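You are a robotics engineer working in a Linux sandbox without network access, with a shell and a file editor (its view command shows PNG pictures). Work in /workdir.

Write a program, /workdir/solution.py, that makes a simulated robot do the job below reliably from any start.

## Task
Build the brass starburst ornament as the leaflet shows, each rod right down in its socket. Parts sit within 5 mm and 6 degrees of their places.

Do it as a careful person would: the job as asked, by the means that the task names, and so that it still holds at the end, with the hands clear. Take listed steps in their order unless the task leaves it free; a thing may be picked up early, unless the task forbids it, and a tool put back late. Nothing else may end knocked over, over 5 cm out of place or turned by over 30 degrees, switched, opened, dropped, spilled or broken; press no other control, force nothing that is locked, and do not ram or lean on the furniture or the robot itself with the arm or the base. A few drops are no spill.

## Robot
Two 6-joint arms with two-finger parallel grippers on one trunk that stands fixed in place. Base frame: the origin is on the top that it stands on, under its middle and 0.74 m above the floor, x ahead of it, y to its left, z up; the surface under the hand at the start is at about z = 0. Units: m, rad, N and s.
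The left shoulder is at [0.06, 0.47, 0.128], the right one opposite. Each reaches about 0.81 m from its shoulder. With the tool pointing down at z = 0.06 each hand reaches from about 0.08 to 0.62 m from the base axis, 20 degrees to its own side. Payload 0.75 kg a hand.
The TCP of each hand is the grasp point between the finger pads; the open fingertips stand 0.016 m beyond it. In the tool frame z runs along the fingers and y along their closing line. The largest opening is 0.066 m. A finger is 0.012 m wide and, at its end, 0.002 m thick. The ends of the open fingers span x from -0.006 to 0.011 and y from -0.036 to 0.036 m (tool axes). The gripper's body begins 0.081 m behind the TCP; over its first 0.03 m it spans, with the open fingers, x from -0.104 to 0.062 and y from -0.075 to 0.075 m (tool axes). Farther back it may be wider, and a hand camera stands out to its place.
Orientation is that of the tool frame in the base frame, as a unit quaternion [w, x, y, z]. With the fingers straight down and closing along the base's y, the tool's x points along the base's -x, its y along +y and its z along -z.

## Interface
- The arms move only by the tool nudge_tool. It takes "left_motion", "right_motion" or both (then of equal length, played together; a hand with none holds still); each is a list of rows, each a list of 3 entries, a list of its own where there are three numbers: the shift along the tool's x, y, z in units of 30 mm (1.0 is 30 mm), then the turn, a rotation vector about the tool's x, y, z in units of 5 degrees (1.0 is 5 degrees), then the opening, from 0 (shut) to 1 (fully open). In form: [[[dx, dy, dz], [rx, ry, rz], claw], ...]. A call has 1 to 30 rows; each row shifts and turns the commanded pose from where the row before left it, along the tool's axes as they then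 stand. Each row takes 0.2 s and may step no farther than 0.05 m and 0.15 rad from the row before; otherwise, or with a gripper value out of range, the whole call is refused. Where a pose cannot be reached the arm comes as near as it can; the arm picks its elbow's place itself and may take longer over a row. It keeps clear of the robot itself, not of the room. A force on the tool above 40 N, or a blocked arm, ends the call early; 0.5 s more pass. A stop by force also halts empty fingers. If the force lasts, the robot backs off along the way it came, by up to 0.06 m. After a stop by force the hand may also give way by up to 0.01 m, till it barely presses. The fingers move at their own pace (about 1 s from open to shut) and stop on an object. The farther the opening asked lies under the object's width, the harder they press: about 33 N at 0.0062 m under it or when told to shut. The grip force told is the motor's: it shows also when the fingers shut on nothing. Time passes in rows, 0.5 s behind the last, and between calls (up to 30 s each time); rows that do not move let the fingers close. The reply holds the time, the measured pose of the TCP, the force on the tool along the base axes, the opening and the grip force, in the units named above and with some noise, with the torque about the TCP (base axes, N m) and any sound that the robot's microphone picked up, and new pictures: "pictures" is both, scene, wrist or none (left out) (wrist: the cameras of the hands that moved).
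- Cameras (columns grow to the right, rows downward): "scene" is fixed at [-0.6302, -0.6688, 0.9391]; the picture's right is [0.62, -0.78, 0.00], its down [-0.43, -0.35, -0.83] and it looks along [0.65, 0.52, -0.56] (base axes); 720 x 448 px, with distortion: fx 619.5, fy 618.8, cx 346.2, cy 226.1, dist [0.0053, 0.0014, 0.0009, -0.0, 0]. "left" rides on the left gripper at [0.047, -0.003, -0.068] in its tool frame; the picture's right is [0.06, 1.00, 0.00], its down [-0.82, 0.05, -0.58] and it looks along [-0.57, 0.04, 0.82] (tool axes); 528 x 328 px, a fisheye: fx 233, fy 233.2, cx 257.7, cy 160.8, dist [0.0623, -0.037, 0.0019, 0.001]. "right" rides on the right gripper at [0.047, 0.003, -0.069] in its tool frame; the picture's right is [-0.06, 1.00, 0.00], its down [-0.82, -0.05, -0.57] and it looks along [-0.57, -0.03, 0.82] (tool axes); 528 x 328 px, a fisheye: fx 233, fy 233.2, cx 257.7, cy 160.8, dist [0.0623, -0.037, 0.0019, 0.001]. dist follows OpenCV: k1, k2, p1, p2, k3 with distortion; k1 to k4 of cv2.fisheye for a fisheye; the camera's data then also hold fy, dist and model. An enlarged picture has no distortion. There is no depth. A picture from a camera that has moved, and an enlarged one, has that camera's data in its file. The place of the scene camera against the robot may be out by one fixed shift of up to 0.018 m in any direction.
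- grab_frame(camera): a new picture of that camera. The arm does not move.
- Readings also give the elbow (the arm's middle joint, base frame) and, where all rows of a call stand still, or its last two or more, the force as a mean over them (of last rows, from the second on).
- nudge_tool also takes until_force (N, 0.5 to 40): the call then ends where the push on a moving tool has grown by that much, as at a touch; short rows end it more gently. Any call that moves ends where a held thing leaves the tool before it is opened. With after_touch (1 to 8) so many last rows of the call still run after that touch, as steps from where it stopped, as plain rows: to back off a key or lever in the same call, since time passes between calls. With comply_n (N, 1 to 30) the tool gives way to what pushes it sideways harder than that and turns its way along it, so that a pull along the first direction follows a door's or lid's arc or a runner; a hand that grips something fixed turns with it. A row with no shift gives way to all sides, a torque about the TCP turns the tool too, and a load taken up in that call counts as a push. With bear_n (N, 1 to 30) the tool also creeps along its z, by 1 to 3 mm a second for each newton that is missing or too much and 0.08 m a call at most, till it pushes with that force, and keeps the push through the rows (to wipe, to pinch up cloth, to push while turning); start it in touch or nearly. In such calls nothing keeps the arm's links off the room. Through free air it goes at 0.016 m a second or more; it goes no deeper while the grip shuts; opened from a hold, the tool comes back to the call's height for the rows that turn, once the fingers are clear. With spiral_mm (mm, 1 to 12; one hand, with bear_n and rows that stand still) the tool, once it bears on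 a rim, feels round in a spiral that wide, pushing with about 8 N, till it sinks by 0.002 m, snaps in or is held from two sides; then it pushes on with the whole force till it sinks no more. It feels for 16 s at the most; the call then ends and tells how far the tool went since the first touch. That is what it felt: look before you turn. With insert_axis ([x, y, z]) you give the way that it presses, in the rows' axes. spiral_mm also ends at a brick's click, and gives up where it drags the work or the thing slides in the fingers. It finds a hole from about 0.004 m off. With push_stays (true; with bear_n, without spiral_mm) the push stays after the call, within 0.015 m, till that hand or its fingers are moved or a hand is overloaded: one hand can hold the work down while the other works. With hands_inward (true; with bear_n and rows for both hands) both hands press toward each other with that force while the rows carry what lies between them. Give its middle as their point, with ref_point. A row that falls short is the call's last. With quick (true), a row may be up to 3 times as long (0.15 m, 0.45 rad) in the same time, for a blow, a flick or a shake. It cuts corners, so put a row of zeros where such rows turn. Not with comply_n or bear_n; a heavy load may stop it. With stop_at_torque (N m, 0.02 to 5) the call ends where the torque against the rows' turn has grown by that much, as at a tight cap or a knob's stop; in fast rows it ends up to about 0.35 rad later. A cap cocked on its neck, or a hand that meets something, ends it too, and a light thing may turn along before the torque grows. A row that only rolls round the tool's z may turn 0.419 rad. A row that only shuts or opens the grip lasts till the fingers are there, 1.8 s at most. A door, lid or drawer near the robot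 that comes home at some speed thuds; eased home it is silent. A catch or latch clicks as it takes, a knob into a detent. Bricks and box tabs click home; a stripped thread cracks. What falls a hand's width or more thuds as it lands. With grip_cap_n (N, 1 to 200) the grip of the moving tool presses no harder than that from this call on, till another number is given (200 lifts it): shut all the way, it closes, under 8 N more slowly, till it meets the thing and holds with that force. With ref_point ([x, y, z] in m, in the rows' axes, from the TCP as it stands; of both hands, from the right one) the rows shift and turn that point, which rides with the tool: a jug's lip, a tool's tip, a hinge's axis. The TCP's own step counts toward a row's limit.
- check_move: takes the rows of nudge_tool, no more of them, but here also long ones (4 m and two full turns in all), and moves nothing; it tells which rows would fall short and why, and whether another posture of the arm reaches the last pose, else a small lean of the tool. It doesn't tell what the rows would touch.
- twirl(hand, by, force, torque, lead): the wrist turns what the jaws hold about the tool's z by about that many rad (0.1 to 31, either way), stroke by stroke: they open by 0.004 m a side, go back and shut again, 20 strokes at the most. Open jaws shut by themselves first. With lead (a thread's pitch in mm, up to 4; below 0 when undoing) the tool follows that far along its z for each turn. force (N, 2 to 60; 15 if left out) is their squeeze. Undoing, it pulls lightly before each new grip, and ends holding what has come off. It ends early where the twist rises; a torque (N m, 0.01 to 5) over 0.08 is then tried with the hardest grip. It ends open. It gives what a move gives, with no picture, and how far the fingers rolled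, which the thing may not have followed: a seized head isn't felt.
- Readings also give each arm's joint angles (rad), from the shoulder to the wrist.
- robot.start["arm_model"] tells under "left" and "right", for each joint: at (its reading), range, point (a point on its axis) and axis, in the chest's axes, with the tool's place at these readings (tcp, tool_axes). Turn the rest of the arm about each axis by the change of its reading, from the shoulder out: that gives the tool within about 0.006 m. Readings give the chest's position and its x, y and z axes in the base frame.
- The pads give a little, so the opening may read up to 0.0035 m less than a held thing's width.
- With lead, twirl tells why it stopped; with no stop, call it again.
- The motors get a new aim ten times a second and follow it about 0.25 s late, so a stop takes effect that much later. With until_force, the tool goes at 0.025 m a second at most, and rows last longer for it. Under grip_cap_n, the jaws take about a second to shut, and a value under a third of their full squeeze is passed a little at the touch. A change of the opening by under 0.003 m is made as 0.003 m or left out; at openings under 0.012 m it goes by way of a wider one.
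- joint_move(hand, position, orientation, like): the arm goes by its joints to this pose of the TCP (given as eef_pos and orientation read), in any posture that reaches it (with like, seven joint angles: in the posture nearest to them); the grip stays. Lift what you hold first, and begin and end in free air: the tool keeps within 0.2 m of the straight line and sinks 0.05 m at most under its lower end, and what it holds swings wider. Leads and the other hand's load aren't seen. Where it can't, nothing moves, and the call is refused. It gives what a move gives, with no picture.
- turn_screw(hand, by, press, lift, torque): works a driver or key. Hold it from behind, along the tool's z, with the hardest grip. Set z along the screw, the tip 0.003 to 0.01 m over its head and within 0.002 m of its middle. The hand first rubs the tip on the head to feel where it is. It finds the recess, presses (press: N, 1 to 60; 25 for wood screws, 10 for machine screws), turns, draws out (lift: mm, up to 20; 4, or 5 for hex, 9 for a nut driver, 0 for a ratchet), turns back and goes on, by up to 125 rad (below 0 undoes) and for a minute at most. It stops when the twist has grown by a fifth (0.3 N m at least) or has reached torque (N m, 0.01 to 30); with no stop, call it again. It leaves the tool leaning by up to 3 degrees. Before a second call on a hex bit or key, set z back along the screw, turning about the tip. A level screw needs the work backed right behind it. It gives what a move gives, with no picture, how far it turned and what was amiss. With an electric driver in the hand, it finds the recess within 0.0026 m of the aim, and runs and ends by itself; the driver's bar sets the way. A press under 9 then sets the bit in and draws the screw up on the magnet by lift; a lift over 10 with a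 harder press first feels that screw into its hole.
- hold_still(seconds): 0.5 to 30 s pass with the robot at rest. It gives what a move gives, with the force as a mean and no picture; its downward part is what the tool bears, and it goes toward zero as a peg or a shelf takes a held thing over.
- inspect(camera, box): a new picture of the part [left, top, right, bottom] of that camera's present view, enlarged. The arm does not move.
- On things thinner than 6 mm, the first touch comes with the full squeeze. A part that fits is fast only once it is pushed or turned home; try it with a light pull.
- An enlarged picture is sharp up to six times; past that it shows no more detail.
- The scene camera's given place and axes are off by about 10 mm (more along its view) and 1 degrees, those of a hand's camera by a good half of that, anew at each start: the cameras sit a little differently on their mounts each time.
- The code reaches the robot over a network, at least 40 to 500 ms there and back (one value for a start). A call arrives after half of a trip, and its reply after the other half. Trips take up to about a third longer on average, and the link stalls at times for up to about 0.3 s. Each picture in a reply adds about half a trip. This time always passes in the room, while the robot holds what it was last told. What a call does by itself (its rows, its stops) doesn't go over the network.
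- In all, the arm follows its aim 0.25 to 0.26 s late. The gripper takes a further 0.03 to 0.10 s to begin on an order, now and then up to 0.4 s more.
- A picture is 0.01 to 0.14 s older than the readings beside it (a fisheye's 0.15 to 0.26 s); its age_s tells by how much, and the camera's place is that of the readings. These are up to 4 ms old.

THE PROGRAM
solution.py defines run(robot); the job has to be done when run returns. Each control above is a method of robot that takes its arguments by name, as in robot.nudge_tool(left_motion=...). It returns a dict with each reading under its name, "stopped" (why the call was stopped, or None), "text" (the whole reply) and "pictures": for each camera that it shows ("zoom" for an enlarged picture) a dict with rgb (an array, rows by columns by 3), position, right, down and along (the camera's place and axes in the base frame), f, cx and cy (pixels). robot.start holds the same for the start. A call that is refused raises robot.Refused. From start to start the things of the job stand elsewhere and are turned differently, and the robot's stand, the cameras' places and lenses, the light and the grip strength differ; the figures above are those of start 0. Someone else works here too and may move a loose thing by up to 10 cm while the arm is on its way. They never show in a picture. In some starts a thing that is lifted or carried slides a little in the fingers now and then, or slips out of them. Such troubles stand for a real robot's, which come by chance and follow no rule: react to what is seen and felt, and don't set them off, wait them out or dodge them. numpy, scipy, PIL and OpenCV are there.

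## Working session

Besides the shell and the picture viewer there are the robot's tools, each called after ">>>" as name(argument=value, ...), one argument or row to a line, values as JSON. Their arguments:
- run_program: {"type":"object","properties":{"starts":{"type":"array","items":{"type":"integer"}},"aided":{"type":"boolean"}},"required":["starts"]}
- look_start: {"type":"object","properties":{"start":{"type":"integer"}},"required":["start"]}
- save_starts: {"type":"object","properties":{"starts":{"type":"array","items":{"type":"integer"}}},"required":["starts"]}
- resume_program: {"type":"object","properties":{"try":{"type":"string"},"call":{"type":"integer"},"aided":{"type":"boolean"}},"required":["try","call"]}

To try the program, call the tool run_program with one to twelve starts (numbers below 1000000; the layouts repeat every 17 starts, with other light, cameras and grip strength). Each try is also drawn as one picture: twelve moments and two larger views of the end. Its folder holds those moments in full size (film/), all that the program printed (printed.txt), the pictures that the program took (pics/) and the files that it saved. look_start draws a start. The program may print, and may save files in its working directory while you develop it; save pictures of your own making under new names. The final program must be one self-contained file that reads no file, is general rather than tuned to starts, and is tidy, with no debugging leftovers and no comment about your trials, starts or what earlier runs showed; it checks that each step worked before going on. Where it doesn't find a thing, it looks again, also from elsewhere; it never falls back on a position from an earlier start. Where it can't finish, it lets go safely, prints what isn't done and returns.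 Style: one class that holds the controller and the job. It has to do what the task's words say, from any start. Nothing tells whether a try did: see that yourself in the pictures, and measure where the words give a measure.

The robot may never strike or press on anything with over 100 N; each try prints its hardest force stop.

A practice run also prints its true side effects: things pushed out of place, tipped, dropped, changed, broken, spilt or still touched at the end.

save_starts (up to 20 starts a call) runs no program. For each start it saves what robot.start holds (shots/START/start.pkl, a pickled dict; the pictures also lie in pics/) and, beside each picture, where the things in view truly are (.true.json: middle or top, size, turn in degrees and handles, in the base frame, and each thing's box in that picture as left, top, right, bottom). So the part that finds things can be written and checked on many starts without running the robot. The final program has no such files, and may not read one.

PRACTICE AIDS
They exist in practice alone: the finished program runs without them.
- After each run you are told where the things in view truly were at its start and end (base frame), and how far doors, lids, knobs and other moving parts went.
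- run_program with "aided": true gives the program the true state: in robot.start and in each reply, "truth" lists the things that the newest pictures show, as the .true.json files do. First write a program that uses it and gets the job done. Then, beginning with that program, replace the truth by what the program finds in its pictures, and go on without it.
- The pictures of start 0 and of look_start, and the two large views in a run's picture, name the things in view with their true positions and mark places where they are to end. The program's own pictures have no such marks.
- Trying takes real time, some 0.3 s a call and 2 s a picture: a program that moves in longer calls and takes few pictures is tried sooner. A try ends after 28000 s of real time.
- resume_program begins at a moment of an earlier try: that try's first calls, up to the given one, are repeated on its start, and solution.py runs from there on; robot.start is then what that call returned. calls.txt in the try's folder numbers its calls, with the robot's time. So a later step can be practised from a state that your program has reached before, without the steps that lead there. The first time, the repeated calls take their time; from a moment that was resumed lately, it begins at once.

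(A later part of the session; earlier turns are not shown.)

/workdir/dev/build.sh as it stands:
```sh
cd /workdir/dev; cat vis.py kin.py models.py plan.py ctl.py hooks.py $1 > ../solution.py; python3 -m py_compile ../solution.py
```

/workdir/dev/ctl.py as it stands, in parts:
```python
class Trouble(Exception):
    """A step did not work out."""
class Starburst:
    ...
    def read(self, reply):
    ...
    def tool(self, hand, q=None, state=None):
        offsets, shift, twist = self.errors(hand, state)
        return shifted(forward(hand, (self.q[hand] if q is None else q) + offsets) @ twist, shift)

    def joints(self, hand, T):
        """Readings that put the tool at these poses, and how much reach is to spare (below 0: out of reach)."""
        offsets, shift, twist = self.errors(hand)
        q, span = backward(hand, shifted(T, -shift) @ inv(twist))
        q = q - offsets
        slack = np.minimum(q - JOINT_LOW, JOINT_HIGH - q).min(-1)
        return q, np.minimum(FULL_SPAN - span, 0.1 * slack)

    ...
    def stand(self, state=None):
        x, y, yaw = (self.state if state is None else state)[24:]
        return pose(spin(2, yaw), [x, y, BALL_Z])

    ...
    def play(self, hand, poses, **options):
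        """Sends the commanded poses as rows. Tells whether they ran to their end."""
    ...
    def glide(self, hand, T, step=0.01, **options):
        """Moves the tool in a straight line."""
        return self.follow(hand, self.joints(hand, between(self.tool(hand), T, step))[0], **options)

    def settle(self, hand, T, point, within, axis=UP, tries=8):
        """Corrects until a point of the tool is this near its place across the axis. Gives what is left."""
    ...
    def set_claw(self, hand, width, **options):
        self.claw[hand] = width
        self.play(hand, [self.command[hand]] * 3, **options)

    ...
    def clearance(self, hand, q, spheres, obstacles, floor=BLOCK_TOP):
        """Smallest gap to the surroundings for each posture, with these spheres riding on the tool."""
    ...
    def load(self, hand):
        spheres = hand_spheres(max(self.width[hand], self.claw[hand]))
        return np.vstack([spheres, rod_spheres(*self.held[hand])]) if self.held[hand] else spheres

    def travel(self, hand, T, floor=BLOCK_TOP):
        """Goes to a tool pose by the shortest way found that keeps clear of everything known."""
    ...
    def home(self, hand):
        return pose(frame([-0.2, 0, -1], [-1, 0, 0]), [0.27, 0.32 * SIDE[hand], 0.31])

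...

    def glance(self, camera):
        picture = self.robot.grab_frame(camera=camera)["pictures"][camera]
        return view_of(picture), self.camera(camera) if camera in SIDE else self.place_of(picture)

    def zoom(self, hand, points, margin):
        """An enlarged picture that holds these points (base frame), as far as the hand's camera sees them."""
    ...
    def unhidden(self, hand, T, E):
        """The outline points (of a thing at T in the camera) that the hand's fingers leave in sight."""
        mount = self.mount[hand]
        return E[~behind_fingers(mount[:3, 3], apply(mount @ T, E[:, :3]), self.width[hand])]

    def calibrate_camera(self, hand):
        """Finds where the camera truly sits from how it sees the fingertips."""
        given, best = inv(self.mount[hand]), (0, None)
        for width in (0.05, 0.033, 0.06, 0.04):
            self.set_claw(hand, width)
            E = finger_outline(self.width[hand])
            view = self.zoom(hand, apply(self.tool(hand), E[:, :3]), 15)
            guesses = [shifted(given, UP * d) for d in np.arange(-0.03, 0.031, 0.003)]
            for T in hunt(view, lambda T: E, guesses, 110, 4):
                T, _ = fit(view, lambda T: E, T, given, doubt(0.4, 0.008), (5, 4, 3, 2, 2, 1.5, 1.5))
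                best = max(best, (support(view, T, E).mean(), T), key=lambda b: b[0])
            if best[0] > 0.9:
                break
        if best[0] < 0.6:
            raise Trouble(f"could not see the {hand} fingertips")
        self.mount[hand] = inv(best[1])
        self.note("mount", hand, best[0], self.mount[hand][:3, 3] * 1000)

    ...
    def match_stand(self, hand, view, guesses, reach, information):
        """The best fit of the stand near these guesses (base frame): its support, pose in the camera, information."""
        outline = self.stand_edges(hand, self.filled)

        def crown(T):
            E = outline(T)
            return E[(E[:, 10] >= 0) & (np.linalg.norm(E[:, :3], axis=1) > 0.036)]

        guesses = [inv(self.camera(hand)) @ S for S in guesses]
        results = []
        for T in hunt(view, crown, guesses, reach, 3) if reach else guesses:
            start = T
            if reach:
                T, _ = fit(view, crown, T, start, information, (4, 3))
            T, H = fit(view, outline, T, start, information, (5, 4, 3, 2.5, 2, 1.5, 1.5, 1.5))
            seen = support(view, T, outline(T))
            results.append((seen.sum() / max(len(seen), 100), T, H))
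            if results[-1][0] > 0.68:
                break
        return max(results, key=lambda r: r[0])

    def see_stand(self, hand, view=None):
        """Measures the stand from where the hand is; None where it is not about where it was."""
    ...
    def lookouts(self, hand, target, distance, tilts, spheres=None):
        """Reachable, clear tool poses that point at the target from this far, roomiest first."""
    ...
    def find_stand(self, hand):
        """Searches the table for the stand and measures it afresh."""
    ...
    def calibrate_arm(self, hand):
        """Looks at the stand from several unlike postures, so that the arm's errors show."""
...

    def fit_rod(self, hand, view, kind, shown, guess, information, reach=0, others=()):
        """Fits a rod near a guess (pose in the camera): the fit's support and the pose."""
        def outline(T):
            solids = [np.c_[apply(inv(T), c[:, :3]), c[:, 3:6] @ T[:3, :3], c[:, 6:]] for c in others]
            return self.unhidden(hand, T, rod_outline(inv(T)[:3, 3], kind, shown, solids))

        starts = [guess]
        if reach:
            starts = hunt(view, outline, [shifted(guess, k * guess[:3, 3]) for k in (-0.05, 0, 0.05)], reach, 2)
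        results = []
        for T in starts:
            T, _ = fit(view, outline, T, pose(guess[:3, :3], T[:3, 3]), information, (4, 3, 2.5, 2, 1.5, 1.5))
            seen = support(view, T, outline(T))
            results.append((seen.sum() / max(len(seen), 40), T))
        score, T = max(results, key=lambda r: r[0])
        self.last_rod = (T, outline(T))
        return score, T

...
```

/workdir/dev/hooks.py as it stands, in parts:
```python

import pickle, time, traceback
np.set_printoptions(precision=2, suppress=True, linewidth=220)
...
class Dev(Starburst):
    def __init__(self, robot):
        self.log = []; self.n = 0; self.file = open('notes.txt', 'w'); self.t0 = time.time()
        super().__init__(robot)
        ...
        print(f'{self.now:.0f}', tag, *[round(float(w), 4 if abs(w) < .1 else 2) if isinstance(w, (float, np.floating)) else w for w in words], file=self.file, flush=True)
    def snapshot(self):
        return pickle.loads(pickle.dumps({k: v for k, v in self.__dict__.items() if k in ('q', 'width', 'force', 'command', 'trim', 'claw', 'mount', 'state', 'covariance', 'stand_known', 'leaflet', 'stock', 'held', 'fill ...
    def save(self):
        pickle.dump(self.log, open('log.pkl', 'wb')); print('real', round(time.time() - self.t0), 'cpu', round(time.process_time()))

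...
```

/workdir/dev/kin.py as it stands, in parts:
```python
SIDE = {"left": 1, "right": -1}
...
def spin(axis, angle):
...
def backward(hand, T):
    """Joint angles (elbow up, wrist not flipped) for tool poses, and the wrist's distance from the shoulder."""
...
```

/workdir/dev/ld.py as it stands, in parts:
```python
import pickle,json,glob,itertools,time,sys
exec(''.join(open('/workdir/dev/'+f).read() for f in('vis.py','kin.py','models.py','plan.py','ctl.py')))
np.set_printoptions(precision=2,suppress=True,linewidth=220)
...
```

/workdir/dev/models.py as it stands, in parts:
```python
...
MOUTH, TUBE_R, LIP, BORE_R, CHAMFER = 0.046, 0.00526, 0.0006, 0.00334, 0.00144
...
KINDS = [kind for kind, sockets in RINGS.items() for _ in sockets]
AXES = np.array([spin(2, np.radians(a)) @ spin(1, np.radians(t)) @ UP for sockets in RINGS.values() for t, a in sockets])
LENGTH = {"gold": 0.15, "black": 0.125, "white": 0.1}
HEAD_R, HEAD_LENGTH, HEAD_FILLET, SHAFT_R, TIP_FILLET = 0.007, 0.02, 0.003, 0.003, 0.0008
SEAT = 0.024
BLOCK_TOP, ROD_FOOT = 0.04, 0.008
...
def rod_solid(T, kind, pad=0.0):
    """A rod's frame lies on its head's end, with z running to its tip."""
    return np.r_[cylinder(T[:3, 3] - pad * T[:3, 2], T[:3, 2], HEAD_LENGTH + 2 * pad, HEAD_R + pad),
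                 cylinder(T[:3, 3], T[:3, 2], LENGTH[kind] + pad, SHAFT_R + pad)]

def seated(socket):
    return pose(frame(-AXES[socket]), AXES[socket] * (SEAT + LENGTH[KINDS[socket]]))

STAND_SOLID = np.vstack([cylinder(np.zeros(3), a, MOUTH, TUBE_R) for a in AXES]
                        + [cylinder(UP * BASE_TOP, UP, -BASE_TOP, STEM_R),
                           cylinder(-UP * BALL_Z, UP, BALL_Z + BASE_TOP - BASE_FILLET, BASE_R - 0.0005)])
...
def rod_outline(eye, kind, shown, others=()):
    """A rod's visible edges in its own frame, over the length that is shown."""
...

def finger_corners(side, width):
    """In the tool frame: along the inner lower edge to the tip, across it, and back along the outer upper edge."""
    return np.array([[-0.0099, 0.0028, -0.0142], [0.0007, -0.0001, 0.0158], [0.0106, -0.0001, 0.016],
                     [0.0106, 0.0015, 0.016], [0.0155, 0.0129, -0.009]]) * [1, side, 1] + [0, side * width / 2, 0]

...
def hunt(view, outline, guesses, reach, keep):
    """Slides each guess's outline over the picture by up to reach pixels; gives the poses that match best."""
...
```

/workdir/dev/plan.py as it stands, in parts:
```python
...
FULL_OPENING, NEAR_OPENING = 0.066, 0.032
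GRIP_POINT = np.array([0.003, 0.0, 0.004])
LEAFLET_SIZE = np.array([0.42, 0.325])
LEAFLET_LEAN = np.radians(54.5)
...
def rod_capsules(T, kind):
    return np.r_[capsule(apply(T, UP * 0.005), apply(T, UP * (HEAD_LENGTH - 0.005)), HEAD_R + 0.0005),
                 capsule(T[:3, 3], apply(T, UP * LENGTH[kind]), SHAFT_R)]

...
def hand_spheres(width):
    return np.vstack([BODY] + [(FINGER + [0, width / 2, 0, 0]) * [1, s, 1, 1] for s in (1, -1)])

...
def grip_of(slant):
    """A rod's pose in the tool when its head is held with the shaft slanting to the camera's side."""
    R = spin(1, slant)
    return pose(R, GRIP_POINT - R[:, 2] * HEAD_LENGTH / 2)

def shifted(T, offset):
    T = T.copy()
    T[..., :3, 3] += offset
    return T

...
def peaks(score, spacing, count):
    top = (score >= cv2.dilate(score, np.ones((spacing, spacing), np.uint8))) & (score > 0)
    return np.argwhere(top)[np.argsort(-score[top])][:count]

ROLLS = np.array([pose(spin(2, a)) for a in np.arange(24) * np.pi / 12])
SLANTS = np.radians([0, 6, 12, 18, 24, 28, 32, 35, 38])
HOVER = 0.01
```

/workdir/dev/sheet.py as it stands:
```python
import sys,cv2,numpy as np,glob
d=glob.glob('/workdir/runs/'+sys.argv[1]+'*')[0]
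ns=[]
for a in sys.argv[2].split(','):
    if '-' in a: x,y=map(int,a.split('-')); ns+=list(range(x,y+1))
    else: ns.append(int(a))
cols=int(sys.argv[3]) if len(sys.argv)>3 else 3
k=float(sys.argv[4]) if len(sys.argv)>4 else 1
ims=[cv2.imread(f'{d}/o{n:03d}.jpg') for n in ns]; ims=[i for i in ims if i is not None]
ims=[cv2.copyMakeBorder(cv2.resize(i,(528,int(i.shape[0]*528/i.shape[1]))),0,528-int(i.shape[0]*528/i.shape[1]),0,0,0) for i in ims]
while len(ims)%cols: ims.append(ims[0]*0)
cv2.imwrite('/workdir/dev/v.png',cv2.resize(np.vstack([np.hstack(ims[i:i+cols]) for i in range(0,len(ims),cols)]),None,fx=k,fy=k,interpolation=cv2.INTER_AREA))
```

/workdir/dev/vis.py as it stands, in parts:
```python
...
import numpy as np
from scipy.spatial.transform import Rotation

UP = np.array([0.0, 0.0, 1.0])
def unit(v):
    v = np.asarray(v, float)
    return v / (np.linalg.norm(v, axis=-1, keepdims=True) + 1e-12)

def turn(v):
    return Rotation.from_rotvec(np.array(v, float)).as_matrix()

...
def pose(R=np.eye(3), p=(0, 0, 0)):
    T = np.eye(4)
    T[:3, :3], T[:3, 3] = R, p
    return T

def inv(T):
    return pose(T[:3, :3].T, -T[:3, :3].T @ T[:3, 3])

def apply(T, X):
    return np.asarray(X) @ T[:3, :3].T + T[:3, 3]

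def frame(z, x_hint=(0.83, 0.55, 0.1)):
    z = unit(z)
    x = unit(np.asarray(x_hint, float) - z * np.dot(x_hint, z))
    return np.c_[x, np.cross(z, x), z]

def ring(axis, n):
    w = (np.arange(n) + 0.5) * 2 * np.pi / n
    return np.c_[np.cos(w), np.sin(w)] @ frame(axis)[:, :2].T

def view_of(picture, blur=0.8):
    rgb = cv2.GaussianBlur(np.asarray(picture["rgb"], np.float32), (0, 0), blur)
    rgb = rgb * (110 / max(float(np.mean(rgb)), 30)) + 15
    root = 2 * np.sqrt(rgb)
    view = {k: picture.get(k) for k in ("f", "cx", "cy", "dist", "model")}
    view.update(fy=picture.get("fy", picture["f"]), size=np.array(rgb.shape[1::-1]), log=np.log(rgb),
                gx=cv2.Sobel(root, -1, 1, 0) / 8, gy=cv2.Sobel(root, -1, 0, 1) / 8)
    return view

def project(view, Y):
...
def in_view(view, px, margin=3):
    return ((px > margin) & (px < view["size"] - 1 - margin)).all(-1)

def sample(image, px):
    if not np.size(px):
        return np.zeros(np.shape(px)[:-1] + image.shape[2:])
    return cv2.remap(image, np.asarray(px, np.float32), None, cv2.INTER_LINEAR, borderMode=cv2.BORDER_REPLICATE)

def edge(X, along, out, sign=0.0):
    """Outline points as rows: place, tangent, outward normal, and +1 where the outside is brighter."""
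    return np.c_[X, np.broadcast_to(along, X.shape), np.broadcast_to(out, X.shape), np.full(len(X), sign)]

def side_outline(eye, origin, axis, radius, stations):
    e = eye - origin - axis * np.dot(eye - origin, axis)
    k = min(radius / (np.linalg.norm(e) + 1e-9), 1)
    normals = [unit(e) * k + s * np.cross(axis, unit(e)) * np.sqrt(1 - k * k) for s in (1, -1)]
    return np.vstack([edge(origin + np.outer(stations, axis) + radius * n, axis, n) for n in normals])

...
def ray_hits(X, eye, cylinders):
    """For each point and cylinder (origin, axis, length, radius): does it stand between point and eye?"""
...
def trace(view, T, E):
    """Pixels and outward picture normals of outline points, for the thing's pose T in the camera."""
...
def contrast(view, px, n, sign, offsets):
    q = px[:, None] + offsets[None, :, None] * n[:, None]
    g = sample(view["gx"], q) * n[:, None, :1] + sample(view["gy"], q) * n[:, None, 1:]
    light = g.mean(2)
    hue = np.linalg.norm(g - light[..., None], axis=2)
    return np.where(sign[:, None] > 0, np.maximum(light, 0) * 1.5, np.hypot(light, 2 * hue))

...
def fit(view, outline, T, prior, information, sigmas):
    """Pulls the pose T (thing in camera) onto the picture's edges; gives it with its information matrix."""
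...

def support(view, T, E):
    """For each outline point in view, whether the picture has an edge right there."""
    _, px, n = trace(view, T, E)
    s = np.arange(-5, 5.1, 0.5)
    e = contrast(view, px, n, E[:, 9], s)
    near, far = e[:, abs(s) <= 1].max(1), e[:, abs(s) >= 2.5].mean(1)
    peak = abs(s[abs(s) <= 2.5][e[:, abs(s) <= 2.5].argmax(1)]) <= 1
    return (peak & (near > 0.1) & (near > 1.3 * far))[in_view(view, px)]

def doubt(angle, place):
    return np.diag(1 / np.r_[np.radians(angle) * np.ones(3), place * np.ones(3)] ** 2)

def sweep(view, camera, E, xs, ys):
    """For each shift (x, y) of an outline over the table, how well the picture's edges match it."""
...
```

```bash
cd /workdir/dev; python3 - <<'E'
s=open('vis.py').read()
s=s.replace('''    rgb = rgb * (110 /''','''    glare = np.float32(rgb.min(2) > 238)
    rgb = rgb * (110 /''').replace("size=np.array(rgb.shape[1::-1]), log=np.log(rgb),","size=np.array(rgb.shape[1::-1]), log=np.log(rgb), glare=glare,")
a=s.index('def support('); b=s.index('def doubt')
s=s[:a]+'''def evidence(view, T, E):
    """For each outline point: has the picture an edge right there, and could it show one?"""
    _, px, n = trace(view, T, E)
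    s = np.arange(-5, 5.1, 0.5)
    e = contrast(view, px, n, E[:, 9], s)
    near, far = e[:, abs(s) <= 1].max(1), e[:, abs(s) >= 2.5].mean(1)
    peak = abs(s[abs(s) <= 2.5][e[:, abs(s) <= 2.5].argmax(1)]) <= 1
    found = peak & (near > 0.1) & (near > 1.3 * far)
    blinded = sample(view["glare"], np.stack([px - 2 * n, px + 2 * n], 1)).min(1) > 0.5
    return found, in_view(view, px) & (found | ~blinded)

def support(view, T, E, least=1):
    """The share of the outline that the picture bears out, counted over at least so many points."""
    found, fair = evidence(view, T, E)
    return (found & fair).sum() / max(fair.sum(), least)

'''+s[b:]
open('vis.py','w').write(s)

s=open('models.py').read()
s=s.replace('''def finger_corners''','''def leaflet_outline():
    w, h = LEAFLET_SIZE
    corners = np.array([[-w / 2, 0, 0], [w / 2, 0, 0], [w / 2, h, 0], [-w / 2, h, 0]])
    return np.vstack([edge(a + np.outer(np.linspace(0.04, 0.96, 14), b - a), unit(b - a), np.cross(unit(b - a), UP))
                      for a, b in zip(corners, np.roll(corners, -1, 0))])

def moved_edges(T, E):
    return np.c_[apply(T, E[:, :3]), E[:, 3:6] @ T[:3, :3].T, E[:, 6:9] @ T[:3, :3].T, E[:, 9:]]

def moved_solids(T, solids):
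    return np.c_[apply(T, solids[:, :3]), solids[:, 3:6] @ T[:3, :3].T, solids[:, 6:]]

def finger_corners''')
open('models.py','w').write(s)

s=open('ctl.py').read()
s=s.replace("support(view, T, E).mean(), T)","support(view, T, E), T)")
s=s.replace('''            seen = support(view, T, outline(T))
            results.append((seen.sum() / max(len(seen), 100), T, H))''','''            results.append((support(view, T, outline(T), 100), T, H))''')
s=s.replace('''    def glance(self, camera):
        picture = self.robot.grab_frame(camera=camera)["pictures"][camera]
        return view_of(picture),''','''    def glance(self, camera, blur=0.8):
        picture = self.robot.grab_frame(camera=camera)["pictures"][camera]
        return view_of(picture, blur),''')
a=s.index('    def fit_rod')
s=s[:a]
open('ctl.py','w').write(s)
E
cat > job.py <<'E'
    def find_leaflet(self, hand):
        """Looks for the leaflet ahead of this hand, so that the arms can keep clear of it."""
        self.travel(hand, pose(frame([0.6, 0, -0.8], [-1, 0, 0]), [0.3, 0.28 * SIDE[hand], 0.37]))
        view, camera = self.glance(hand, 2.0)
        xs, ys = np.arange(0.25, 0.65, 0.005), SIDE[hand] * np.arange(0.1, 0.6, 0.005)
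        best = 0, None
        for yaw in np.radians(np.arange(-126, -53, 2)):
            T = pose(spin(2, yaw) @ spin(0, LEAFLET_LEAN))
            score = sweep(view, camera, moved_edges(T, leaflet_outline()), xs, ys)
            i, j = np.unravel_index(score.argmax(), score.shape)
            best = max(best, (score[i, j], shifted(T, [xs[i], ys[j], 0])), key=lambda b: b[0])
        self.note("leaflet", hand, best[0], apply(best[1], [0, LEAFLET_SIZE[1] / 2, 0]), np.degrees(np.arctan2(best[1][1, 0], best[1][0, 0])), view=view, items=[(inv(camera) @ best[1], leaflet_outline())])
        if best[0] > 0.2:
            self.leaflet = best[1]

    def rod_edges(self, hand, kind, shown, others=()):
        """A rod's outline for a pose in this hand's camera, less what the fingers and other solids hide."""
        def outline(T):
            solids = [moved_solids(inv(self.camera(hand) @ T), solid) for solid in others]
            return self.unhidden(hand, T, rod_outline(inv(T)[:3, 3], kind, shown, solids))
        return outline

    def fit_rod(self, view, outline, guess, information, reach=0):
        """Fits a rod near a guess (pose in the camera): the fit's support and the pose."""
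        starts = [guess]
        if reach:
            starts += hunt(view, outline, [shifted(guess, k * guess[:3, 3]) for k in (-0.06, -0.03, 0, 0.03, 0.06)], reach, 3)
        fits = [fit(view, outline, T, pose(guess[:3, :3], T[:3, 3]), information, (4, 3, 2.5, 2, 1.5, 1.5))[0] for T in starts]
        return max(((support(view, T, outline(T), 40), T) for T in fits), key=lambda f: f[0])

    @staticmethod
    def standing(kind, x, y):
        return pose(frame(-UP), [x, y, ROD_FOOT + LENGTH[kind]])

    def head_kind(self, view, T):
        """Tells a rod's kind from its head's colours against what lies round it (T: its pose in the camera)."""
        centre = apply(T, UP * 0.005)
        disc = np.vstack([ring(centre, 24) * r for r in np.linspace(0.3, 1, 5) * 0.0058])
        head = sample(view["log"], project(view, centre + disc)[None])[0]
        around = np.median(sample(view["log"], project(view, centre + ring(centre, 48) * 0.016)[None])[0], 0)
        yellow = np.median(head[:, 1] - head[:, 2]) - (around[1] - around[2])
        dark = np.percentile(head[:, 1], 15) - around[1]
        self.last_colour = np.array([yellow, dark])
        return "gold" if yellow > 0.12 else "black" if dark < -0.2 else "white"

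    def spot_rods(self, hand, middle):
        """The upright rods that the hand's camera sees round a place: support, kind and pose of each."""
        view = self.zoom(hand, middle + np.array([[x, y, z] for x in (-0.08, 0.08) for y in (-0.13, 0.13) for z in (-0.04, 0.04)]), 8)
        camera, offsets, fits, shows = self.camera(hand), np.arange(-0.17, 0.17, 0.0015), [], []
        for kind, length in LENGTH.items():
            T, shown = self.standing(kind, *middle[:2]), length + ROD_FOOT - BLOCK_TOP
            outline = self.rod_edges(hand, kind, shown)
            score = sweep(view, camera, moved_edges(T, rod_outline(apply(inv(T), camera[:3, 3]), kind, shown)[::4]), offsets, offsets)
            for i, j in peaks(score - 0.1, 15, 14):
                share, seen = self.fit_rod(view, outline, inv(camera) @ shifted(T, [offsets[i], offsets[j], 0]), doubt(0.8, 0.002))
                if share > 0.6 and self.head_kind(view, seen) == kind:
                    fits.append((share, kind, camera @ seen))
                    shows.append((seen, outline(seen)))
        self.note("spot", hand, " ".join(f"{k[0]}{s:.2f}@{T[0, 3]:.3f},{T[1, 3]:.3f},{T[2, 3]:.3f}" for s, k, T in fits), view=view, items=shows)
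        return fits

    def survey(self, hand, looks):
        """Lists the rods that stand on this hand's side, from one steep look and some slanting ones."""
        self.claw[hand] = FULL_OPENING
        self.travel(hand, self.home(hand))
        middle, fits, visited = np.array([0.29, 0.33 * SIDE[hand], 0.085]), [], []
        for look in range(looks):
            if look:
                poses = self.lookouts(hand, middle, 0.22, (20, 35))
                poses = poses[abs(poses[:, 1, 1]) > 0.6]
                if not len(poses):
                    break
                eyes = (poses @ self.mount[hand])[:, :3, 3]
                novelty = np.min([np.linalg.norm(eyes - eye, axis=1) for eye in visited], 0)
                self.travel(hand, poses[np.argmax(novelty > 0.8 * novelty.max())])
            visited.append(self.camera(hand)[:3, 3])
            fits += self.spot_rods(hand, middle)
            rods = []
            for _, kind, T in sorted(fits, key=lambda f: -f[0]):
                if all(np.linalg.norm(T[:2, 3] - other[:2, 3]) > 0.03 for _, other in rods):
                    rods.append((kind, T))
            self.stock[hand] = rods
            if len(rods) > 2:
                middle[:2] = np.mean([T[:2, 3] for _, T in rods], 0)
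        self.note("stock", hand, [k for k, _ in self.stock[hand]])

    def note(self, *words, view=None, items=()):
        pass

    # Taking a rod

    def pick(self, hand, kind, rod, grip, like):
        grasps = rod @ ROLLS @ inv(grip)
        q, spare = self.joints(hand, np.array([grasps, grasps @ pose(p=-0.045 * UP), shifted(grasps, 0.05 * UP)]))
        gap = self.clearance(hand, q, hand_spheres(NEAR_OPENING), self.obstacles(hand, [rod])).min(0)
        cost = (np.linalg.norm((q[0] - like) * [0, 0, 0, 1, 1, 0.5], axis=1) + 200 * np.maximum(0.025 - gap, 0)
                + 1000 * np.maximum(0.008 - spare.min(0), 0))
        grasp = grasps[np.argmin(cost)]
        self.note("PICK", hand, kind, rod[:3, 3], np.degrees(np.arcsin(grip[0, 2])), gap[np.argmin(cost)], spare.min(0)[np.argmin(cost)])
        self.claw[hand] = NEAR_OPENING
        self.travel(hand, grasp @ pose(p=-0.045 * UP))
        shown = LENGTH[kind] + ROD_FOOT - BLOCK_TOP
        outline, seen = self.rod_edges(hand, kind, shown), rod
        for back, reach in ((0.012, 110), (0, 20)):
            view = self.zoom(hand, apply(seen, np.outer([0, shown], UP)), 28)
            score, T = self.fit_rod(view, outline, inv(self.camera(hand)) @ seen, doubt(1.2, 0.004), reach)
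            self.note("pick", score, ((self.camera(hand) @ T)[:3, 3] - seen[:3, 3]) * 1000, np.degrees((self.camera(hand) @ T)[:2, 2]), self.head_kind(view, T), self.last_colour, view=view, items=[(T, outline(T))])
            seen = self.camera(hand) @ T
            if score < 0.5 or abs(seen[2, 3] - ROD_FOOT - LENGTH[kind]) > 0.012:
                raise Trouble("the rod is not where it was")
            grasp = pose(frame(seen[:3, 2], (grasp @ grip)[:3, 0]), seen[:3, 3]) @ inv(grip)
            self.glide(hand, grasp @ pose(p=-back * UP))
        self.note("left", self.settle(hand, grasp, GRIP_POINT, 0.0007) * 1000)
        self.set_claw(hand, 0.0)
        if not 0.01 < self.width[hand] < 0.017:
            raise Trouble("the fingers missed the rod's head")
        self.held[hand] = inv(self.tool(hand)) @ seen, kind
        self.stock[hand] = [entry for entry in self.stock[hand] if entry[1] is not rod]
        self.glide(hand, shifted(self.tool(hand), -0.05 * seen[:3, 2]), 0.005)

    def see_held(self, hand, swing):
        """Measures how the rod lies in the fingers, allowing for a swing of so many degrees. Gives the fit's worth."""
        before, kind = self.held[hand]
        length, mount = LENGTH[kind], self.mount[hand]
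        pivot = apply(before, UP * HEAD_LENGTH / 2)
        swung = [pose(p=pivot) @ pose(spin(1, a)) @ pose(p=-pivot) @ before for a in np.radians(np.arange(-swing, swing + 1, 2))]
        view = self.zoom(hand, apply(self.tool(hand), [apply(T, UP * s) for T in swung for s in (0, length)]), 22)
        outline = self.rod_edges(hand, kind, length)

        def worth(T):
            E = outline(T)
            beyond = side_outline(inv(T)[:3, 3], np.zeros(3), UP, SHAFT_R, length + np.linspace(0.001, 0.008, 6))
            part = np.digitize(E[:, 2], [HEAD_LENGTH + 0.0005, length - 0.02, length - 0.001])
            shares = [support(view, T, E[part == k], 4) for k in range(4)] + [support(view, T, beyond, 4)]
            return np.dot(shares, [0.3, 0.3, 0.2, 0.2, -0.2]), T, np.array(shares)

        guesses = [inv(mount) @ T for T in swung]
        guesses += hunt(view, outline, guesses, 40, 3)
        score, T, shares = max((worth(fit(view, outline, T, T, doubt(2, 0.0015), (4, 3, 2, 1.5, 1.5))[0]) for T in guesses), key=lambda f: f[0])
        grip = mount @ T
        self.note("held", score, shares, apply(grip, UP * 0.01) * 1000, np.degrees(np.arcsin(grip[:2, 2])), "tipmove", (apply(grip, UP * length) - apply(before, UP * length)) * 1000, self.width[hand], view=view, items=[(T, outline(T))])
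        return score, grip

    # Setting a rod

    def approach(self, hand, socket, grips, filled):
        """The best way to bring a rod to a socket with one of these grips: its cost, the grip and the tool's hover pose."""
        S = self.stand()
        obstacles = np.vstack([self.obstacles(hand, arms=False)]
                              + [rod_capsules(S @ seated(i), KINDS[i]) for i in filled - self.filled])
        solids = np.vstack([STAND_SOLID[-1:]] + [rod_solid(seated(i), KINDS[i], 0.002) for i in filled])
        mouth = np.outer(MOUTH + np.linspace(-0.005, 0.015, 5), AXES[socket])
        options = []
        for grip in grips:
            down = S @ seated(socket) @ ROLLS @ inv(grip)
            hover = shifted(down, S[:3, :3] @ AXES[socket] * (MOUTH + HOVER - SEAT))
            q, spare = self.joints(hand, np.array([down, hover]))
            gap = self.clearance(hand, q, hand_spheres(NEAR_OPENING), obstacles).min(0)
            eyes = apply(inv(S), (hover @ self.mount[hand])[:, :3, 3])
            hidden = np.array([ray_hits(mouth, eye, solids).any(1).mean() for eye in eyes])
            cost = ((grip[0, 2] / 0.3) ** 2 + np.exp(np.minimum((0.012 - spare.min(0)) / 0.005, 20))
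                    + np.exp(np.minimum((0.016 - gap) / 0.005, 20)) + 2 * hidden + 0.05 * (q[1][:, [3, 5]] ** 2).sum(1))
            best = np.argmin(cost)
            options.append((cost[best], grip, hover[best], spare[:, best].min(), gap[best], hidden[best]))
        return min(options, key=lambda option: option[0])

    def choose(self, kind):
        """Shares the ring's empty sockets out between the arms; gives the next hand, socket and approach."""
        ring_and_before = {i for i in range(len(KINDS)) if LENGTH[KINDS[i]] >= LENGTH[kind]}
        empty = sorted(ring_and_before - self.filled)
        hands = [hand for hand in SIDE for other, _ in self.stock[hand] if other == kind]
        if not hands:
            raise Trouble(f"no {kind} rod is in sight")
        ways = {(hand, i): self.approach(hand, i, [grip_of(a) for a in SLANTS], ring_and_before - {i}) for hand in set(hands) for i in empty}
        costs = np.array([[ways[hand, i][0] for i in empty] for hand in hands])
        pairs = [(hands[row], empty[column]) for row, column in zip(*linear_sum_assignment(costs))]
        hand, socket = max(pairs, key=lambda pair: (pair[0] == self.working, ways[pair][0]))
        return hand, socket, self.approach(hand, socket, [grip_of(a) for a in SLANTS], self.filled)

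    def gate(self, hand, hover, axis):
        """A roomy pose near the hover pose that shows the whole hub, and the rod's tip clear of it."""
        S, (grip, kind), n = self.stand(), self.held[hand], 1500
        poses = np.tile(hover, (n, 1, 1))
        poses[:, :3, :3] = turn(self.random.normal(size=(n, 3)) * self.random.uniform(0, 0.4, (n, 1))) @ hover[:3, :3]
        poses[:, :3, 3] += 0.02 * (axis + UP) + 0.04 * self.random.normal(size=(n, 3))
        q, spare = self.joints(hand, poses)
        gap = self.clearance(hand, q, self.load(hand), self.obstacles(hand))
        cameras = poses @ self.mount[hand]
        hub = np.einsum("nij,ni->nj", cameras[:, :3, :3], S[:3, 3] - cameras[:, :3, 3])
        px = project(self.lens[hand], hub)
        sight = unit(apply(inv(self.mount[hand]) @ grip, UP * LENGTH[kind]))
        cost = (np.linalg.norm((q - self.joints(hand, hover)[0]) * [2, 2, 2, 1, 1, 0.5], axis=1)
                + 1000 * np.maximum(0.004 - spare, 0) + 150 * np.maximum(0.03 - gap, 0)
                + 0.05 * np.maximum(abs(px - [self.lens[hand]["cx"], 75]) - [130, 35], 0).sum(1)
                + 50 * np.maximum(0.05 - np.linalg.norm(np.cross(hub, sight), axis=1), 0))
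        best = np.argmin(cost)
        self.note("gate", cost[best], spare[best], gap[best], px[best], np.linalg.norm(np.cross(hub[best], sight)))
        return poses[best]

    def feed(self, hand, hole, depth):
        """Brings the held rod's tip into a hole (origin in its mouth, z outward) and down to its floor."""
        grip, kind = self.held[hand]
        axis, tip = hole[:3, 2], apply(grip, UP * LENGTH[kind])
        flush = pose(frame(-axis, (self.tool(hand) @ grip)[:3, 0]), hole[:3, 3] + axis * LENGTH[kind]) @ inv(grip)

        def where():
            x, y, z = apply(inv(hole) @ self.tool(hand), tip)
            self.trace.append(np.round(np.array([x, y, z]) * 1000, 1).tolist())
            return np.hypot(x, y), z

        self.trace = []
        self.settle(hand, shifted(flush, axis * 0.006), tip, 0.0015, grip[:3, 2])
        where()
        self.settle(hand, shifted(flush, axis * 0.003), tip, 0.0006, grip[:3, 2], 14)
        where()
        for goal in (-0.004, -0.006):
            self.glide(hand, shifted(flush, axis * goal), 0.002)
            aside, height = where()
            if height < -0.003 or aside > 0.0025:
                break
        if height < -0.003 and aside < 0.0025:
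            for goal in (-depth / 2, 0.004 - depth, -0.002 - depth, -0.004 - depth, -0.006 - depth):
                previous = height
                self.glide(hand, shifted(flush, axis * goal), 0.003)
                aside, height = where()
                if goal < -depth and height < 0.002 - depth and (previous - height < 0.0008 or height < -depth):
                    break
        self.note("feed", *self.trace, self.force[hand] @ axis)
        if height < 0.003 - depth:
            return True
        self.glide(hand, shifted(self.tool(hand), axis * (HOVER - height)), 0.004)
        return False

    def insert(self, hand, socket):
        kind = KINDS[socket]
        for attempt in range(5):
            cost, _, hover, spare, gap, _ = self.approach(hand, socket, [self.held[hand][0]], self.filled)
            self.note("INSERT", hand, socket, cost, spare, gap)
            axis = self.stand()[:3, :3] @ AXES[socket]
            self.travel(hand, self.gate(hand, hover, axis))
            if self.see_stand(hand) is None:
                raise Trouble("the stand is not where it was")
            score, grip = self.see_held(hand, 8)
            self.held[hand] = grip, kind
            self.travel(hand, self.approach(hand, socket, [grip], self.filled)[2])
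            S = self.see_stand(hand)
            S = self.stand() if S is None else S
            self.see_held(hand, 2)
            hole = S @ pose(frame(AXES[socket]), AXES[socket] * MOUTH)
            if self.feed(hand, hole, MOUTH - SEAT):
                break
        else:
            raise Trouble("the rod would not go in")
        self.set_claw(hand, NEAR_OPENING)
        self.held[hand] = None
        self.filled.add(socket)
        self.glide(hand, shifted(self.tool(hand), hole[:3, 2] * 0.032))
        rod = S @ seated(socket)
        shown = LENGTH[kind] + SEAT - MOUTH
        view = self.zoom(hand, apply(rod, np.outer([0, shown], UP)), 28)
        outline = self.rod_edges(hand, kind, shown)
        score, T = self.fit_rod(view, outline, inv(self.camera(hand)) @ rod, doubt(1.5, 0.003), 40)
        self.note("seated", score, (inv(rod) @ self.camera(hand) @ T)[:3, 3] * 1000, view=view, items=[(T, outline(T))])

    # The job

    def prepare(self):
        for hand in SIDE:
            T = self.home(hand)
            x, y, z, w = Rotation.from_matrix(T[:3, :3]).as_quat()
            self.read(self.robot.joint_move(hand=hand, position=T[:3, 3].tolist(), orientation=[w, x, y, z],
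                                            like=np.insert(backward(hand, T)[0], 2, 0).tolist()))
            self.command[hand] = T
        for hand in SIDE:
            self.calibrate_camera(hand)
        self.find_stand("left")
        for hand in SIDE:
            self.calibrate_arm(hand)
            if hand == "left":
                self.find_leaflet(hand)
            self.survey(hand, 2)
            self.travel(hand, self.home(hand))
        self.note("state", self.state * 1000)

    def build(self):
        self.working = "left"
        self.prepare()
        for kind in LENGTH:
            while any(KINDS[i] == kind for i in set(range(len(KINDS))) - self.filled):
                hand, socket, (_, grip, hover, *_) = self.choose(kind)
                if hand != self.working:
                    self.travel(self.working, self.home(self.working))
                    self.working = hand
                rod = next(T for other, T in self.stock[hand] if other == kind)
                self.pick(hand, kind, rod, grip, self.joints(hand, hover)[0])
                self.held[hand] = self.see_held(hand, 6)[1], kind
                self.insert(hand, socket)
        self.travel(self.working, self.home(self.working))
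E
sed -i 's/^from scipy.spatial.transform import Rotation/from scipy.optimize import linear_sum_assignment\nfrom scipy.spatial.transform import Rotation/' vis.py
sed -i 's/ctl.py hooks.py/ctl.py job.py hooks.py/' build.sh
sed -i "s/'ctl.py')))/'ctl.py','job.py')))/" ld.py
echo 'def experiment(s): s.build()' > exp2.py
python3 - <<'E'
s=open('hooks.py').read()
s=s.replace('''    def snapshot(self):''','''    def play(self, hand, poses, **o):
        q0 = self.q[hand].copy(); r = super().play(hand, poses, **o)
        self.moves.append((self.now, hand, q0, backward(hand, np.array(poses))[0], self.q[hand].copy(), self.force[hand], self.trim[hand].copy(), bool(self.held[hand]), sys._getframe(2).f_code.co_name)); return r
    def snapshot(self):''').replace("self.log = [];","self.log = []; self.moves = [];").replace("import pickle,","import sys, pickle,").replace("pickle.dump(self.log, open('log.pkl', 'wb'));","pickle.dump(self.log, open('log.pkl', 'wb')); pickle.dump(self.moves, open('moves.pkl', 'wb'));")
open('hooks.py','w').write(s)
E
sh build.sh exp2.py; df -h /workdir | tail -1; du -sh ../runs/009*
```

```text
/dev/vda        252G  1.8G   80G   3% /
61M	../runs/009_start9
```

>>> run_program(
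  starts=[9,4],
)

```text
start 9: the program ran to its end; ended at 197 s after 83 calls; force stops 0; side effects: none; picture: runs/010_start9/film.png
truly, at the start (base frame, m): starburst stand middle [0.199, 0.012, 0.076], turned 110.0 degrees; long gold-tipped rod middle [0.349, 0.365, 0.083], turned -88.0 degrees; black-tipped rod middle [0.286, 0.418, 0.071], turned -88.0 degrees; black-tipped rod middle [0.291, 0.306, 0.071], turned -88.0 degrees; black-tipped rod middle [0.353, 0.253, 0.071], turned -88.0 degrees; black-tipped rod middle [0.258, -0.297, 0.071], turned -103.0 degrees; black-tipped rod middle [0.329, -0.256, 0.071], turned -103.0 degrees; black-tipped rod middle [0.304, -0.365, 0.071], turned -103.0 degrees; short white-tipped rod middle [0.289, 0.362, 0.058], turned -88.0 degrees; short white-tipped rod middle [0.346, 0.421, 0.058], turned -88.0 degrees; short white-tipped rod middle [0.351, 0.309, 0.058], turned -88.0 degrees; short white-tipped rod middle [0.27, -0.243, 0.058], turned -103.0 degrees; short white-tipped rod middle [0.234, -0.407, 0.058], turned -103.0 degrees; short white-tipped rod middle [0.317, -0.31, 0.058], turned -103.0 degrees; oak rod block middle [0.32, 0.336, 0.02], turned -88.0 degrees; oak rod block middle [0.281, -0.331, 0.02], turned -103.0 degrees
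truly, at the end (base frame, m): starburst stand middle [0.199, 0.012, 0.076], turned 110.0 degrees; long gold-tipped rod middle [0.2, 0.01, 0.204], turned -128.0 degrees; black-tipped rod middle [0.286, 0.418, 0.071], turned -88.0 degrees; black-tipped rod middle [0.291, 0.306, 0.071], turned -88.0 degrees; black-tipped rod middle [0.353, 0.253, 0.071], turned -88.0 degrees; black-tipped rod middle [0.258, -0.297, 0.071], turned -103.0 degrees; black-tipped rod middle [0.329, -0.256, 0.071], turned -103.0 degrees; black-tipped rod middle [0.304, -0.365, 0.071], turned -103.0 degrees; short white-tipped rod middle [0.289, 0.362, 0.058], turned -88.0 degrees; short white-tipped rod middle [0.346, 0.421, 0.058], turned -88.0 degrees; short white-tipped rod middle [0.351, 0.309, 0.058], turned -88.0 degrees; short white-tipped rod middle [0.27, -0.243, 0.058], turned -103.0 degrees; short white-tipped rod middle [0.234, -0.407, 0.058], turned -103.0 degrees; short white-tipped rod middle [0.317, -0.31, 0.058], turned -103.0 degrees; oak rod block middle [0.32, 0.336, 0.02], turned -88.0 degrees; starburst leaflet middle [0.529, 0.374, 0.133], turned -100.0 degrees
ution.py", line 1092, in build
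    self.pick(hand, kind, rod, grip, self.joints(hand, hover)[0])
    ~~~~~~~~~^^^^^^^^^^^^^^^^^^^^^^^^^^^^^^^^^^^^^^^^^^^^^^^^^^^^
  File "solution.py", line 907, in pick
    raise Trouble("the rod is not where it was")
<run_path>.Trouble: the rod is not where it was

real 107 cpu 16

start 4: the program ran to its end; ended at 314 s after 144 calls; force stops 0; side effects: none; picture: runs/010_start4/film.png
truly, at the start (base frame, m): starburst stand middle [0.28, 0.086, 0.076], turned 131.0 degrees; long gold-tipped rod middle [0.334, 0.368, 0.083], turned -81.0 degrees; black-tipped rod middle [0.266, 0.414, 0.071], turned -81.0 degrees; black-tipped rod middle [0.283, 0.303, 0.071], turned -81.0 degrees; black-tipped rod middle [0.351, 0.257, 0.071], turned -81.0 degrees; black-tipped rod middle [0.286, -0.304, 0.071], turned -103.0 degrees; black-tipped rod middle [0.357, -0.263, 0.071], turned -103.0 degrees; black-tipped rod middle [0.332, -0.372, 0.071], turned -103.0 degrees; short white-tipped rod middle [0.275, 0.359, 0.058], turned -81.0 degrees; short white-tipped rod middle [0.325, 0.423, 0.058], turned -81.0 degrees; short white-tipped rod middle [0.343, 0.313, 0.058], turned -81.0 degrees; short white-tipped rod middle [0.298, -0.25, 0.058], turned -103.0 degrees; short white-tipped rod middle [0.261, -0.413, 0.058], turned -103.0 degrees; short white-tipped rod middle [0.344, -0.317, 0.058], turned -103.0 degrees; oak rod block middle [0.309, 0.336, 0.02], turned -81.0 degrees; oak rod block middle [0.309, -0.338, 0.02], turned -103.0 degrees
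truly, at the end (base frame, m): starburst stand middle [0.28, 0.086, 0.076], turned 131.0 degrees; long gold-tipped rod middle [0.281, 0.083, 0.204], turned -129.0 degrees; black-tipped rod middle [0.32, 0.093, 0.182], turned -95.0 degrees; black-tipped rod middle [0.283, 0.303, 0.071], turned -81.0 degrees; black-tipped rod middle [0.254, 0.116, 0.182], turned -121.0 degrees; black-tipped rod middle [0.286, -0.304, 0.071], turned -103.0 degrees; black-tipped rod middle [0.357, -0.263, 0.071], turned -103.0 degrees; black-tipped rod middle [0.332, -0.372, 0.071], turned -103.0 degrees; short white-tipped rod middle [0.275, 0.359, 0.058], turned -81.0 degrees; short white-tipped rod middle [0.325, 0.423, 0.058], turned -81.0 degrees; short white-tipped rod middle [0.343, 0.313, 0.058], turned -81.0 degrees; short white-tipped rod middle [0.298, -0.25, 0.058], turned -103.0 degrees; short white-tipped rod middle [0.261, -0.413, 0.058], turned -103.0 degrees; short white-tipped rod middle [0.344, -0.317, 0.058], turned -103.0 degrees; oak rod block middle [0.309, 0.336, 0.02], turned -81.0 degrees; starburst leaflet middle [0.556, 0.396, 0.133], turned -87.0 degrees
ution.py", line 1092, in build
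    self.pick(hand, kind, rod, grip, self.joints(hand, hover)[0])
    ~~~~~~~~~^^^^^^^^^^^^^^^^^^^^^^^^^^^^^^^^^^^^^^^^^^^^^^^^^^^^
  File "solution.py", line 907, in pick
    raise Trouble("the rod is not where it was")
<run_path>.Trouble: the rod is not where it was

real 168 cpu 20
```

```bash
cd /workdir; sed -n '9,100p' runs/010_start9/notes.txt | grep -v '^ \|Trace' | cut -c1-260; echo; sed -n '9,100p' runs/010_start4/notes.txt | grep -v '^ \|Trace\|spot' | cut -c1-260
```

```text
53 #6 leaflet left 0.25 [0.52 0.39 0.13] -102.0
60 #7 spot left g0.97@0.349,0.370,0.158 b0.86@0.355,0.260,0.132 b0.75@0.294,0.312,0.132 b0.84@0.288,0.423,0.133 w0.80@0.353,0.314,0.108 w0.99@0.347,0.425,0.108 w0.88@0.291,0.367,0.108
70 #8 spot left g0.94@0.354,0.375,0.157 b0.97@0.296,0.315,0.131 b0.99@0.358,0.263,0.132 b0.98@0.292,0.426,0.132 w0.83@0.294,0.370,0.108 w0.93@0.356,0.318,0.107 w0.81@0.351,0.428,0.108
70  stock left ['white', 'black', 'black', 'black', 'gold', 'white', 'white']
85 #9 stand right 0.75 [-4.23  1.99 -6.44] [-0.75 -1.32 -2.48]
98 #10 stand right 0.76 [-2.32  5.25  1.06] [0.84 0.03 0.76]
114 #11 stand right 0.77 [-0.79  0.26 -0.72] [-0.04 -0.24  0.02]
120 #12 stand right 0.8 [ 0.09 -1.48 -0.23] [ 0.59 -0.17  0.37]
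128 #13 spot right b0.86@0.297,-0.365,0.132 b0.96@0.323,-0.256,0.132 b0.77@0.251,-0.296,0.133 w0.80@0.311,-0.311,0.109
135 #14 spot right b1.00@0.325,-0.256,0.134 b1.00@0.253,-0.296,0.133 b0.97@0.298,-0.364,0.134 w0.88@0.312,-0.310,0.110 w0.95@0.267,-0.241,0.109 w0.82@0.226,-0.405,0.109
135  stock right ['black', 'black', 'black', 'white', 'white', 'white']
142  state [ 21.97   6.37  11.53 -42.24 -20.67  37.1   -0.31  -0.13   0.45   9.33  -9.83  -1.15 -17.53  -9.1    5.17  31.65  32.6  -22.63   0.3    0.13   0.86  -5.64  -9.04  -0.68 195.08  13.32 851.2 ]
142  PICK left gold [0.35 0.37 0.16] 12.0 0.0396 0.0852
146 #15 pick 0.88 [-5.25 -2.76 -0.61] [ 0.5  -0.48] gold [ 0.37 -0.19]
148 #16 pick 0.88 [-0.8  -0.09 -0.94] [ 0.64 -0.6 ] gold [ 0.38 -0.28]
154  left 0.1
158 #17 held 0.83 [0.89 0.81 1.   1.   0.42] [ 2.94 -0.2   3.89] [10.54  0.59] tipmove [-2.48  0.48  0.44] 0.0137
158  INSERT left 0 0.55 0.0208 0.1
158  gate 0.24 0.0174 0.0503 [193.93  59.99] 0.0801
168 #18 stand left 0.77 [0.14 1.4  0.14] [-0.57  0.65 -0.2 ]
168 #19 held 0.83 [0.9  0.8  1.   1.   0.42] [ 2.85 -0.18  4.03] [10.54  0.67] tipmove [-0.11  0.2   0.14] 0.0137
171 #20 stand left 0.78 [1.08 0.19 0.18] [-0.75  0.42 -0.05]
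171 #21 held 0.62 [0.91 0.72 0.67 0.26 0.25] [ 3.12 -0.19  3.58] [9.87 0.67] tipmove [-1.33 -0.01 -0.16] 0.0137
184  feed [-0.9, 1.2, 4.9] [0.1, 0.0, 3.0] [-0.2, 0.2, -1.8] [-0.0, -0.5, -5.3] [-0.6, -0.0, -10.5] [-0.5, -0.0, -17.3] [-0.6, -0.1, -20.2] [-3.5, -1.1, -20.5] 7.57
188 #22 seated 0.75 [-1.4  -0.04 -3.46]
188  PICK left black [0.36 0.26 0.13] 0.0 0.025 0.072
197 #23 pick 0.28 [ -7.47 -10.9   -7.15] [-1.5  -1.63] black [-0.21 -0.73]
<run_path>.Trouble: the rod is not where it was


64 #6 leaflet left 0.31 [0.52 0.41 0.13] -88.0
83  stock left ['black', 'white', 'gold', 'black', 'white', 'white', 'black']
99 #9 stand right 0.76 [ -6.95 -10.08  -1.77] [-0.1   2.97 -5.73]
110 #10 stand right 0.8 [0.05 4.37 2.63] [0.72 0.32 0.17]
123 #11 stand right 0.77 [-0.01 -0.08  0.43] [-0.16 -0.09 -0.18]
138 #12 stand right 0.73 [-0.33  0.67  0.72] [-0.21  0.8   0.39]
162  stock right ['black', 'white', 'black', 'white', 'black', 'white']
174  state [ 16.06   5.52   1.66 -53.3   12.96  34.2   -0.06  -0.14  -0.52   5.83  -9.01  -1.1   12.39  -0.98  -0.41 -10.87  -9.28 -77.22   0.06   0.12  -0.17  -5.5   -4.9   -2.35 276.98  87.29 201.14]
174  PICK left gold [0.33 0.38 0.16] 6.0 0.0384 0.0808
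178 #15 pick 0.83 [-4.93 -4.05  2.45] [ 0.76 -0.55] gold [ 0.37 -0.23]
180 #16 pick 0.86 [-0.42 -0.16 -0.64] [ 0.96 -0.58] gold [ 0.4  -0.41]
183  left 0.23
188 #17 held 0.85 [0.9  0.94 1.   1.   0.5 ] [3.78 0.05 4.69] [ 5.44 -0.23] tipmove [-0.67  0.02  0.71] 0.0137
188  INSERT left 0 0.12 0.0316 0.11
188  gate 0.22 0.0148 0.0512 [219.    77.96] 0.0557
197 #18 stand left 0.75 [0.12 1.06 0.66] [-0.59  0.23 -0.25]
197 #19 held 0.8 [0.84 0.95 1.   1.   0.67] [3.79 0.04 4.82] [ 5.34 -0.16] tipmove [-0.25  0.16  0.16] 0.0137
200 #20 stand left 0.74 [0.15 0.78 0.06] [-0.58  0.28 -0.16]
200 #21 held 0.76 [0.83 0.67 0.94 0.85 0.25] [3.82 0.04 4.73] [ 5.43 -0.12] tipmove [ 0.26  0.08 -0.12] 0.0137
208  feed [0.3, -0.5, 3.5] [0.3, -0.5, 3.5] [0.5, 0.4, -4.2] [0.3, 0.2, -11.0] [0.1, 0.3, -18.6] [0.2, -0.2, -20.5] [-0.6, -2.1, -20.9] 5.8
212 #22 seated 0.7 [ 0.23  0.62 -2.43]
212  PICK left black [0.27 0.42 0.13] 12.0 0.0296 0.0566
223 #23 pick 0.86 [-8.2  -3.    3.07] [ 0.67 -0.93] black [-0.08 -1.19]
225 #24 pick 0.83 [-0.65 -0.02 -0.81] [ 1.12 -1.09] black [-0.06 -1.09]
230  left 0.36
234 #25 held 0.82 [0.7  1.   1.   0.9  0.33] [3.86 0.07 5.18] [11.84 -0.53] tipmove [-0.32  0.26  1.02] 0.0134
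234  INSERT left 1 0.67 0.0231 0.0287
234  gate 0.26 0.0061 0.0401 [262.53  97.17] 0.0582
245 #26 stand left 0.82 [ 0.22  1.24 -0.03] [-0.03  0.06  0.11]
245 #27 held 0.8 [0.72 0.82 1.   1.   0.33] [4.07 0.   4.79] [11.93  0.59] tipmove [ 0.39  2.18 -0.43] 0.0134
248 #28 stand left 0.72 [ 0.03  0.4  -0.44] [-0.58  0.22  0.18]
248 #29 held 0.64 [0.75 0.45 0.78 0.8  0.17] [4.09 0.02 4.74] [11.94  0.66] tipmove [ 0.03  0.15 -0.06] 0.0134
262  feed [0.7, 0.4, 4.5] [-0.4, 0.2, 2.4] [-0.4, 0.7, -4.6] [-0.4, 0.4, -11.2] [-0.4, 0.8, -18.6] [-0.3, 0.8, -20.4] [-0.6, -2.0, -20.7] 9.8
265 #30 seated 0.68 [ 2.27  0.64 -2.01]
265  PICK left black [0.35 0.27 0.13] 0.0 0.0307 0.0777
272 #31 pick 0.71 [-6.33 -4.91  1.39] [ 0.4  -0.75] black [-0.18 -0.85]
274 #32 pick 0.67 [-1.37  0.33  0.5 ] [ 0.68 -0.74] black [-0.18 -0.89]
279  left 0.47
283 #33 held 0.68 [0.57 0.96 1.   0.85 0.75] [3.08 0.08 4.47] [-0.06 -0.24] tipmove [-0.53  0.08 -0.09] 0.0134
283  INSERT left 3 0.0027 0.083 0.0476
283  gate 0.21 0.0917 0.0415 [188.49  96.91] 0.0709
287 #34 stand left 0.75 [-0.39  0.92  0.03] [-0.61  0.15 -0.3 ]
287 #35 held 0.8 [0.77 0.89 1.   1.   0.5 ] [3.54 0.04 3.43] [-0.25 -0.18] tipmove [ 0.08  0.09 -1.04] 0.0134
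290 #36 stand left 0.79 [-0.23  0.6  -0.1 ] [-0.65  0.24 -0.24]
290 #37 held 0.7 [0.76 0.88 0.94 0.25 0.17] [4.15 0.04 2.55] [-1.83 -0.1 ] tipmove [-2.57  0.16 -0.93] 0.0134
304  feed [0.7, 1.2, 5.3] [-0.3, -0.4, 3.5] [0.0, 0.2, -3.4] [0.1, 0.7, -10.5] [0.1, 0.1, -17.1] [-2.3, -2.4, -20.3] [-2.6, -3.3, -20.5] 9.79
308 #38 seated 0.51 [-0.85 -6.44 -1.89]
308  PICK left black [0.29 0.31 0.13] 0.0 0.032 0.0778
314 #39 pick 0.35 [-7.48 -5.81  2.43] [-2.95  0.29] black [-0.22 -1.09]
<run_path>.Trouble: the rod is not where it was
```

```bash
cd /workdir; python3 dev/sheet.py 010_start9 6,23,21,22 4 0.9; cp dev/v.png dev/m0.png; python3 dev/sheet.py 010_start4 39,37,38,33 4 0.9; python3 -c "
import cv2,numpy as np
cv2.imwrite('dev/v.png',np.vstack([cv2.imread('dev/m0.png'),cv2.imread('dev/v.png')]))"
```

```text
(no output)
```

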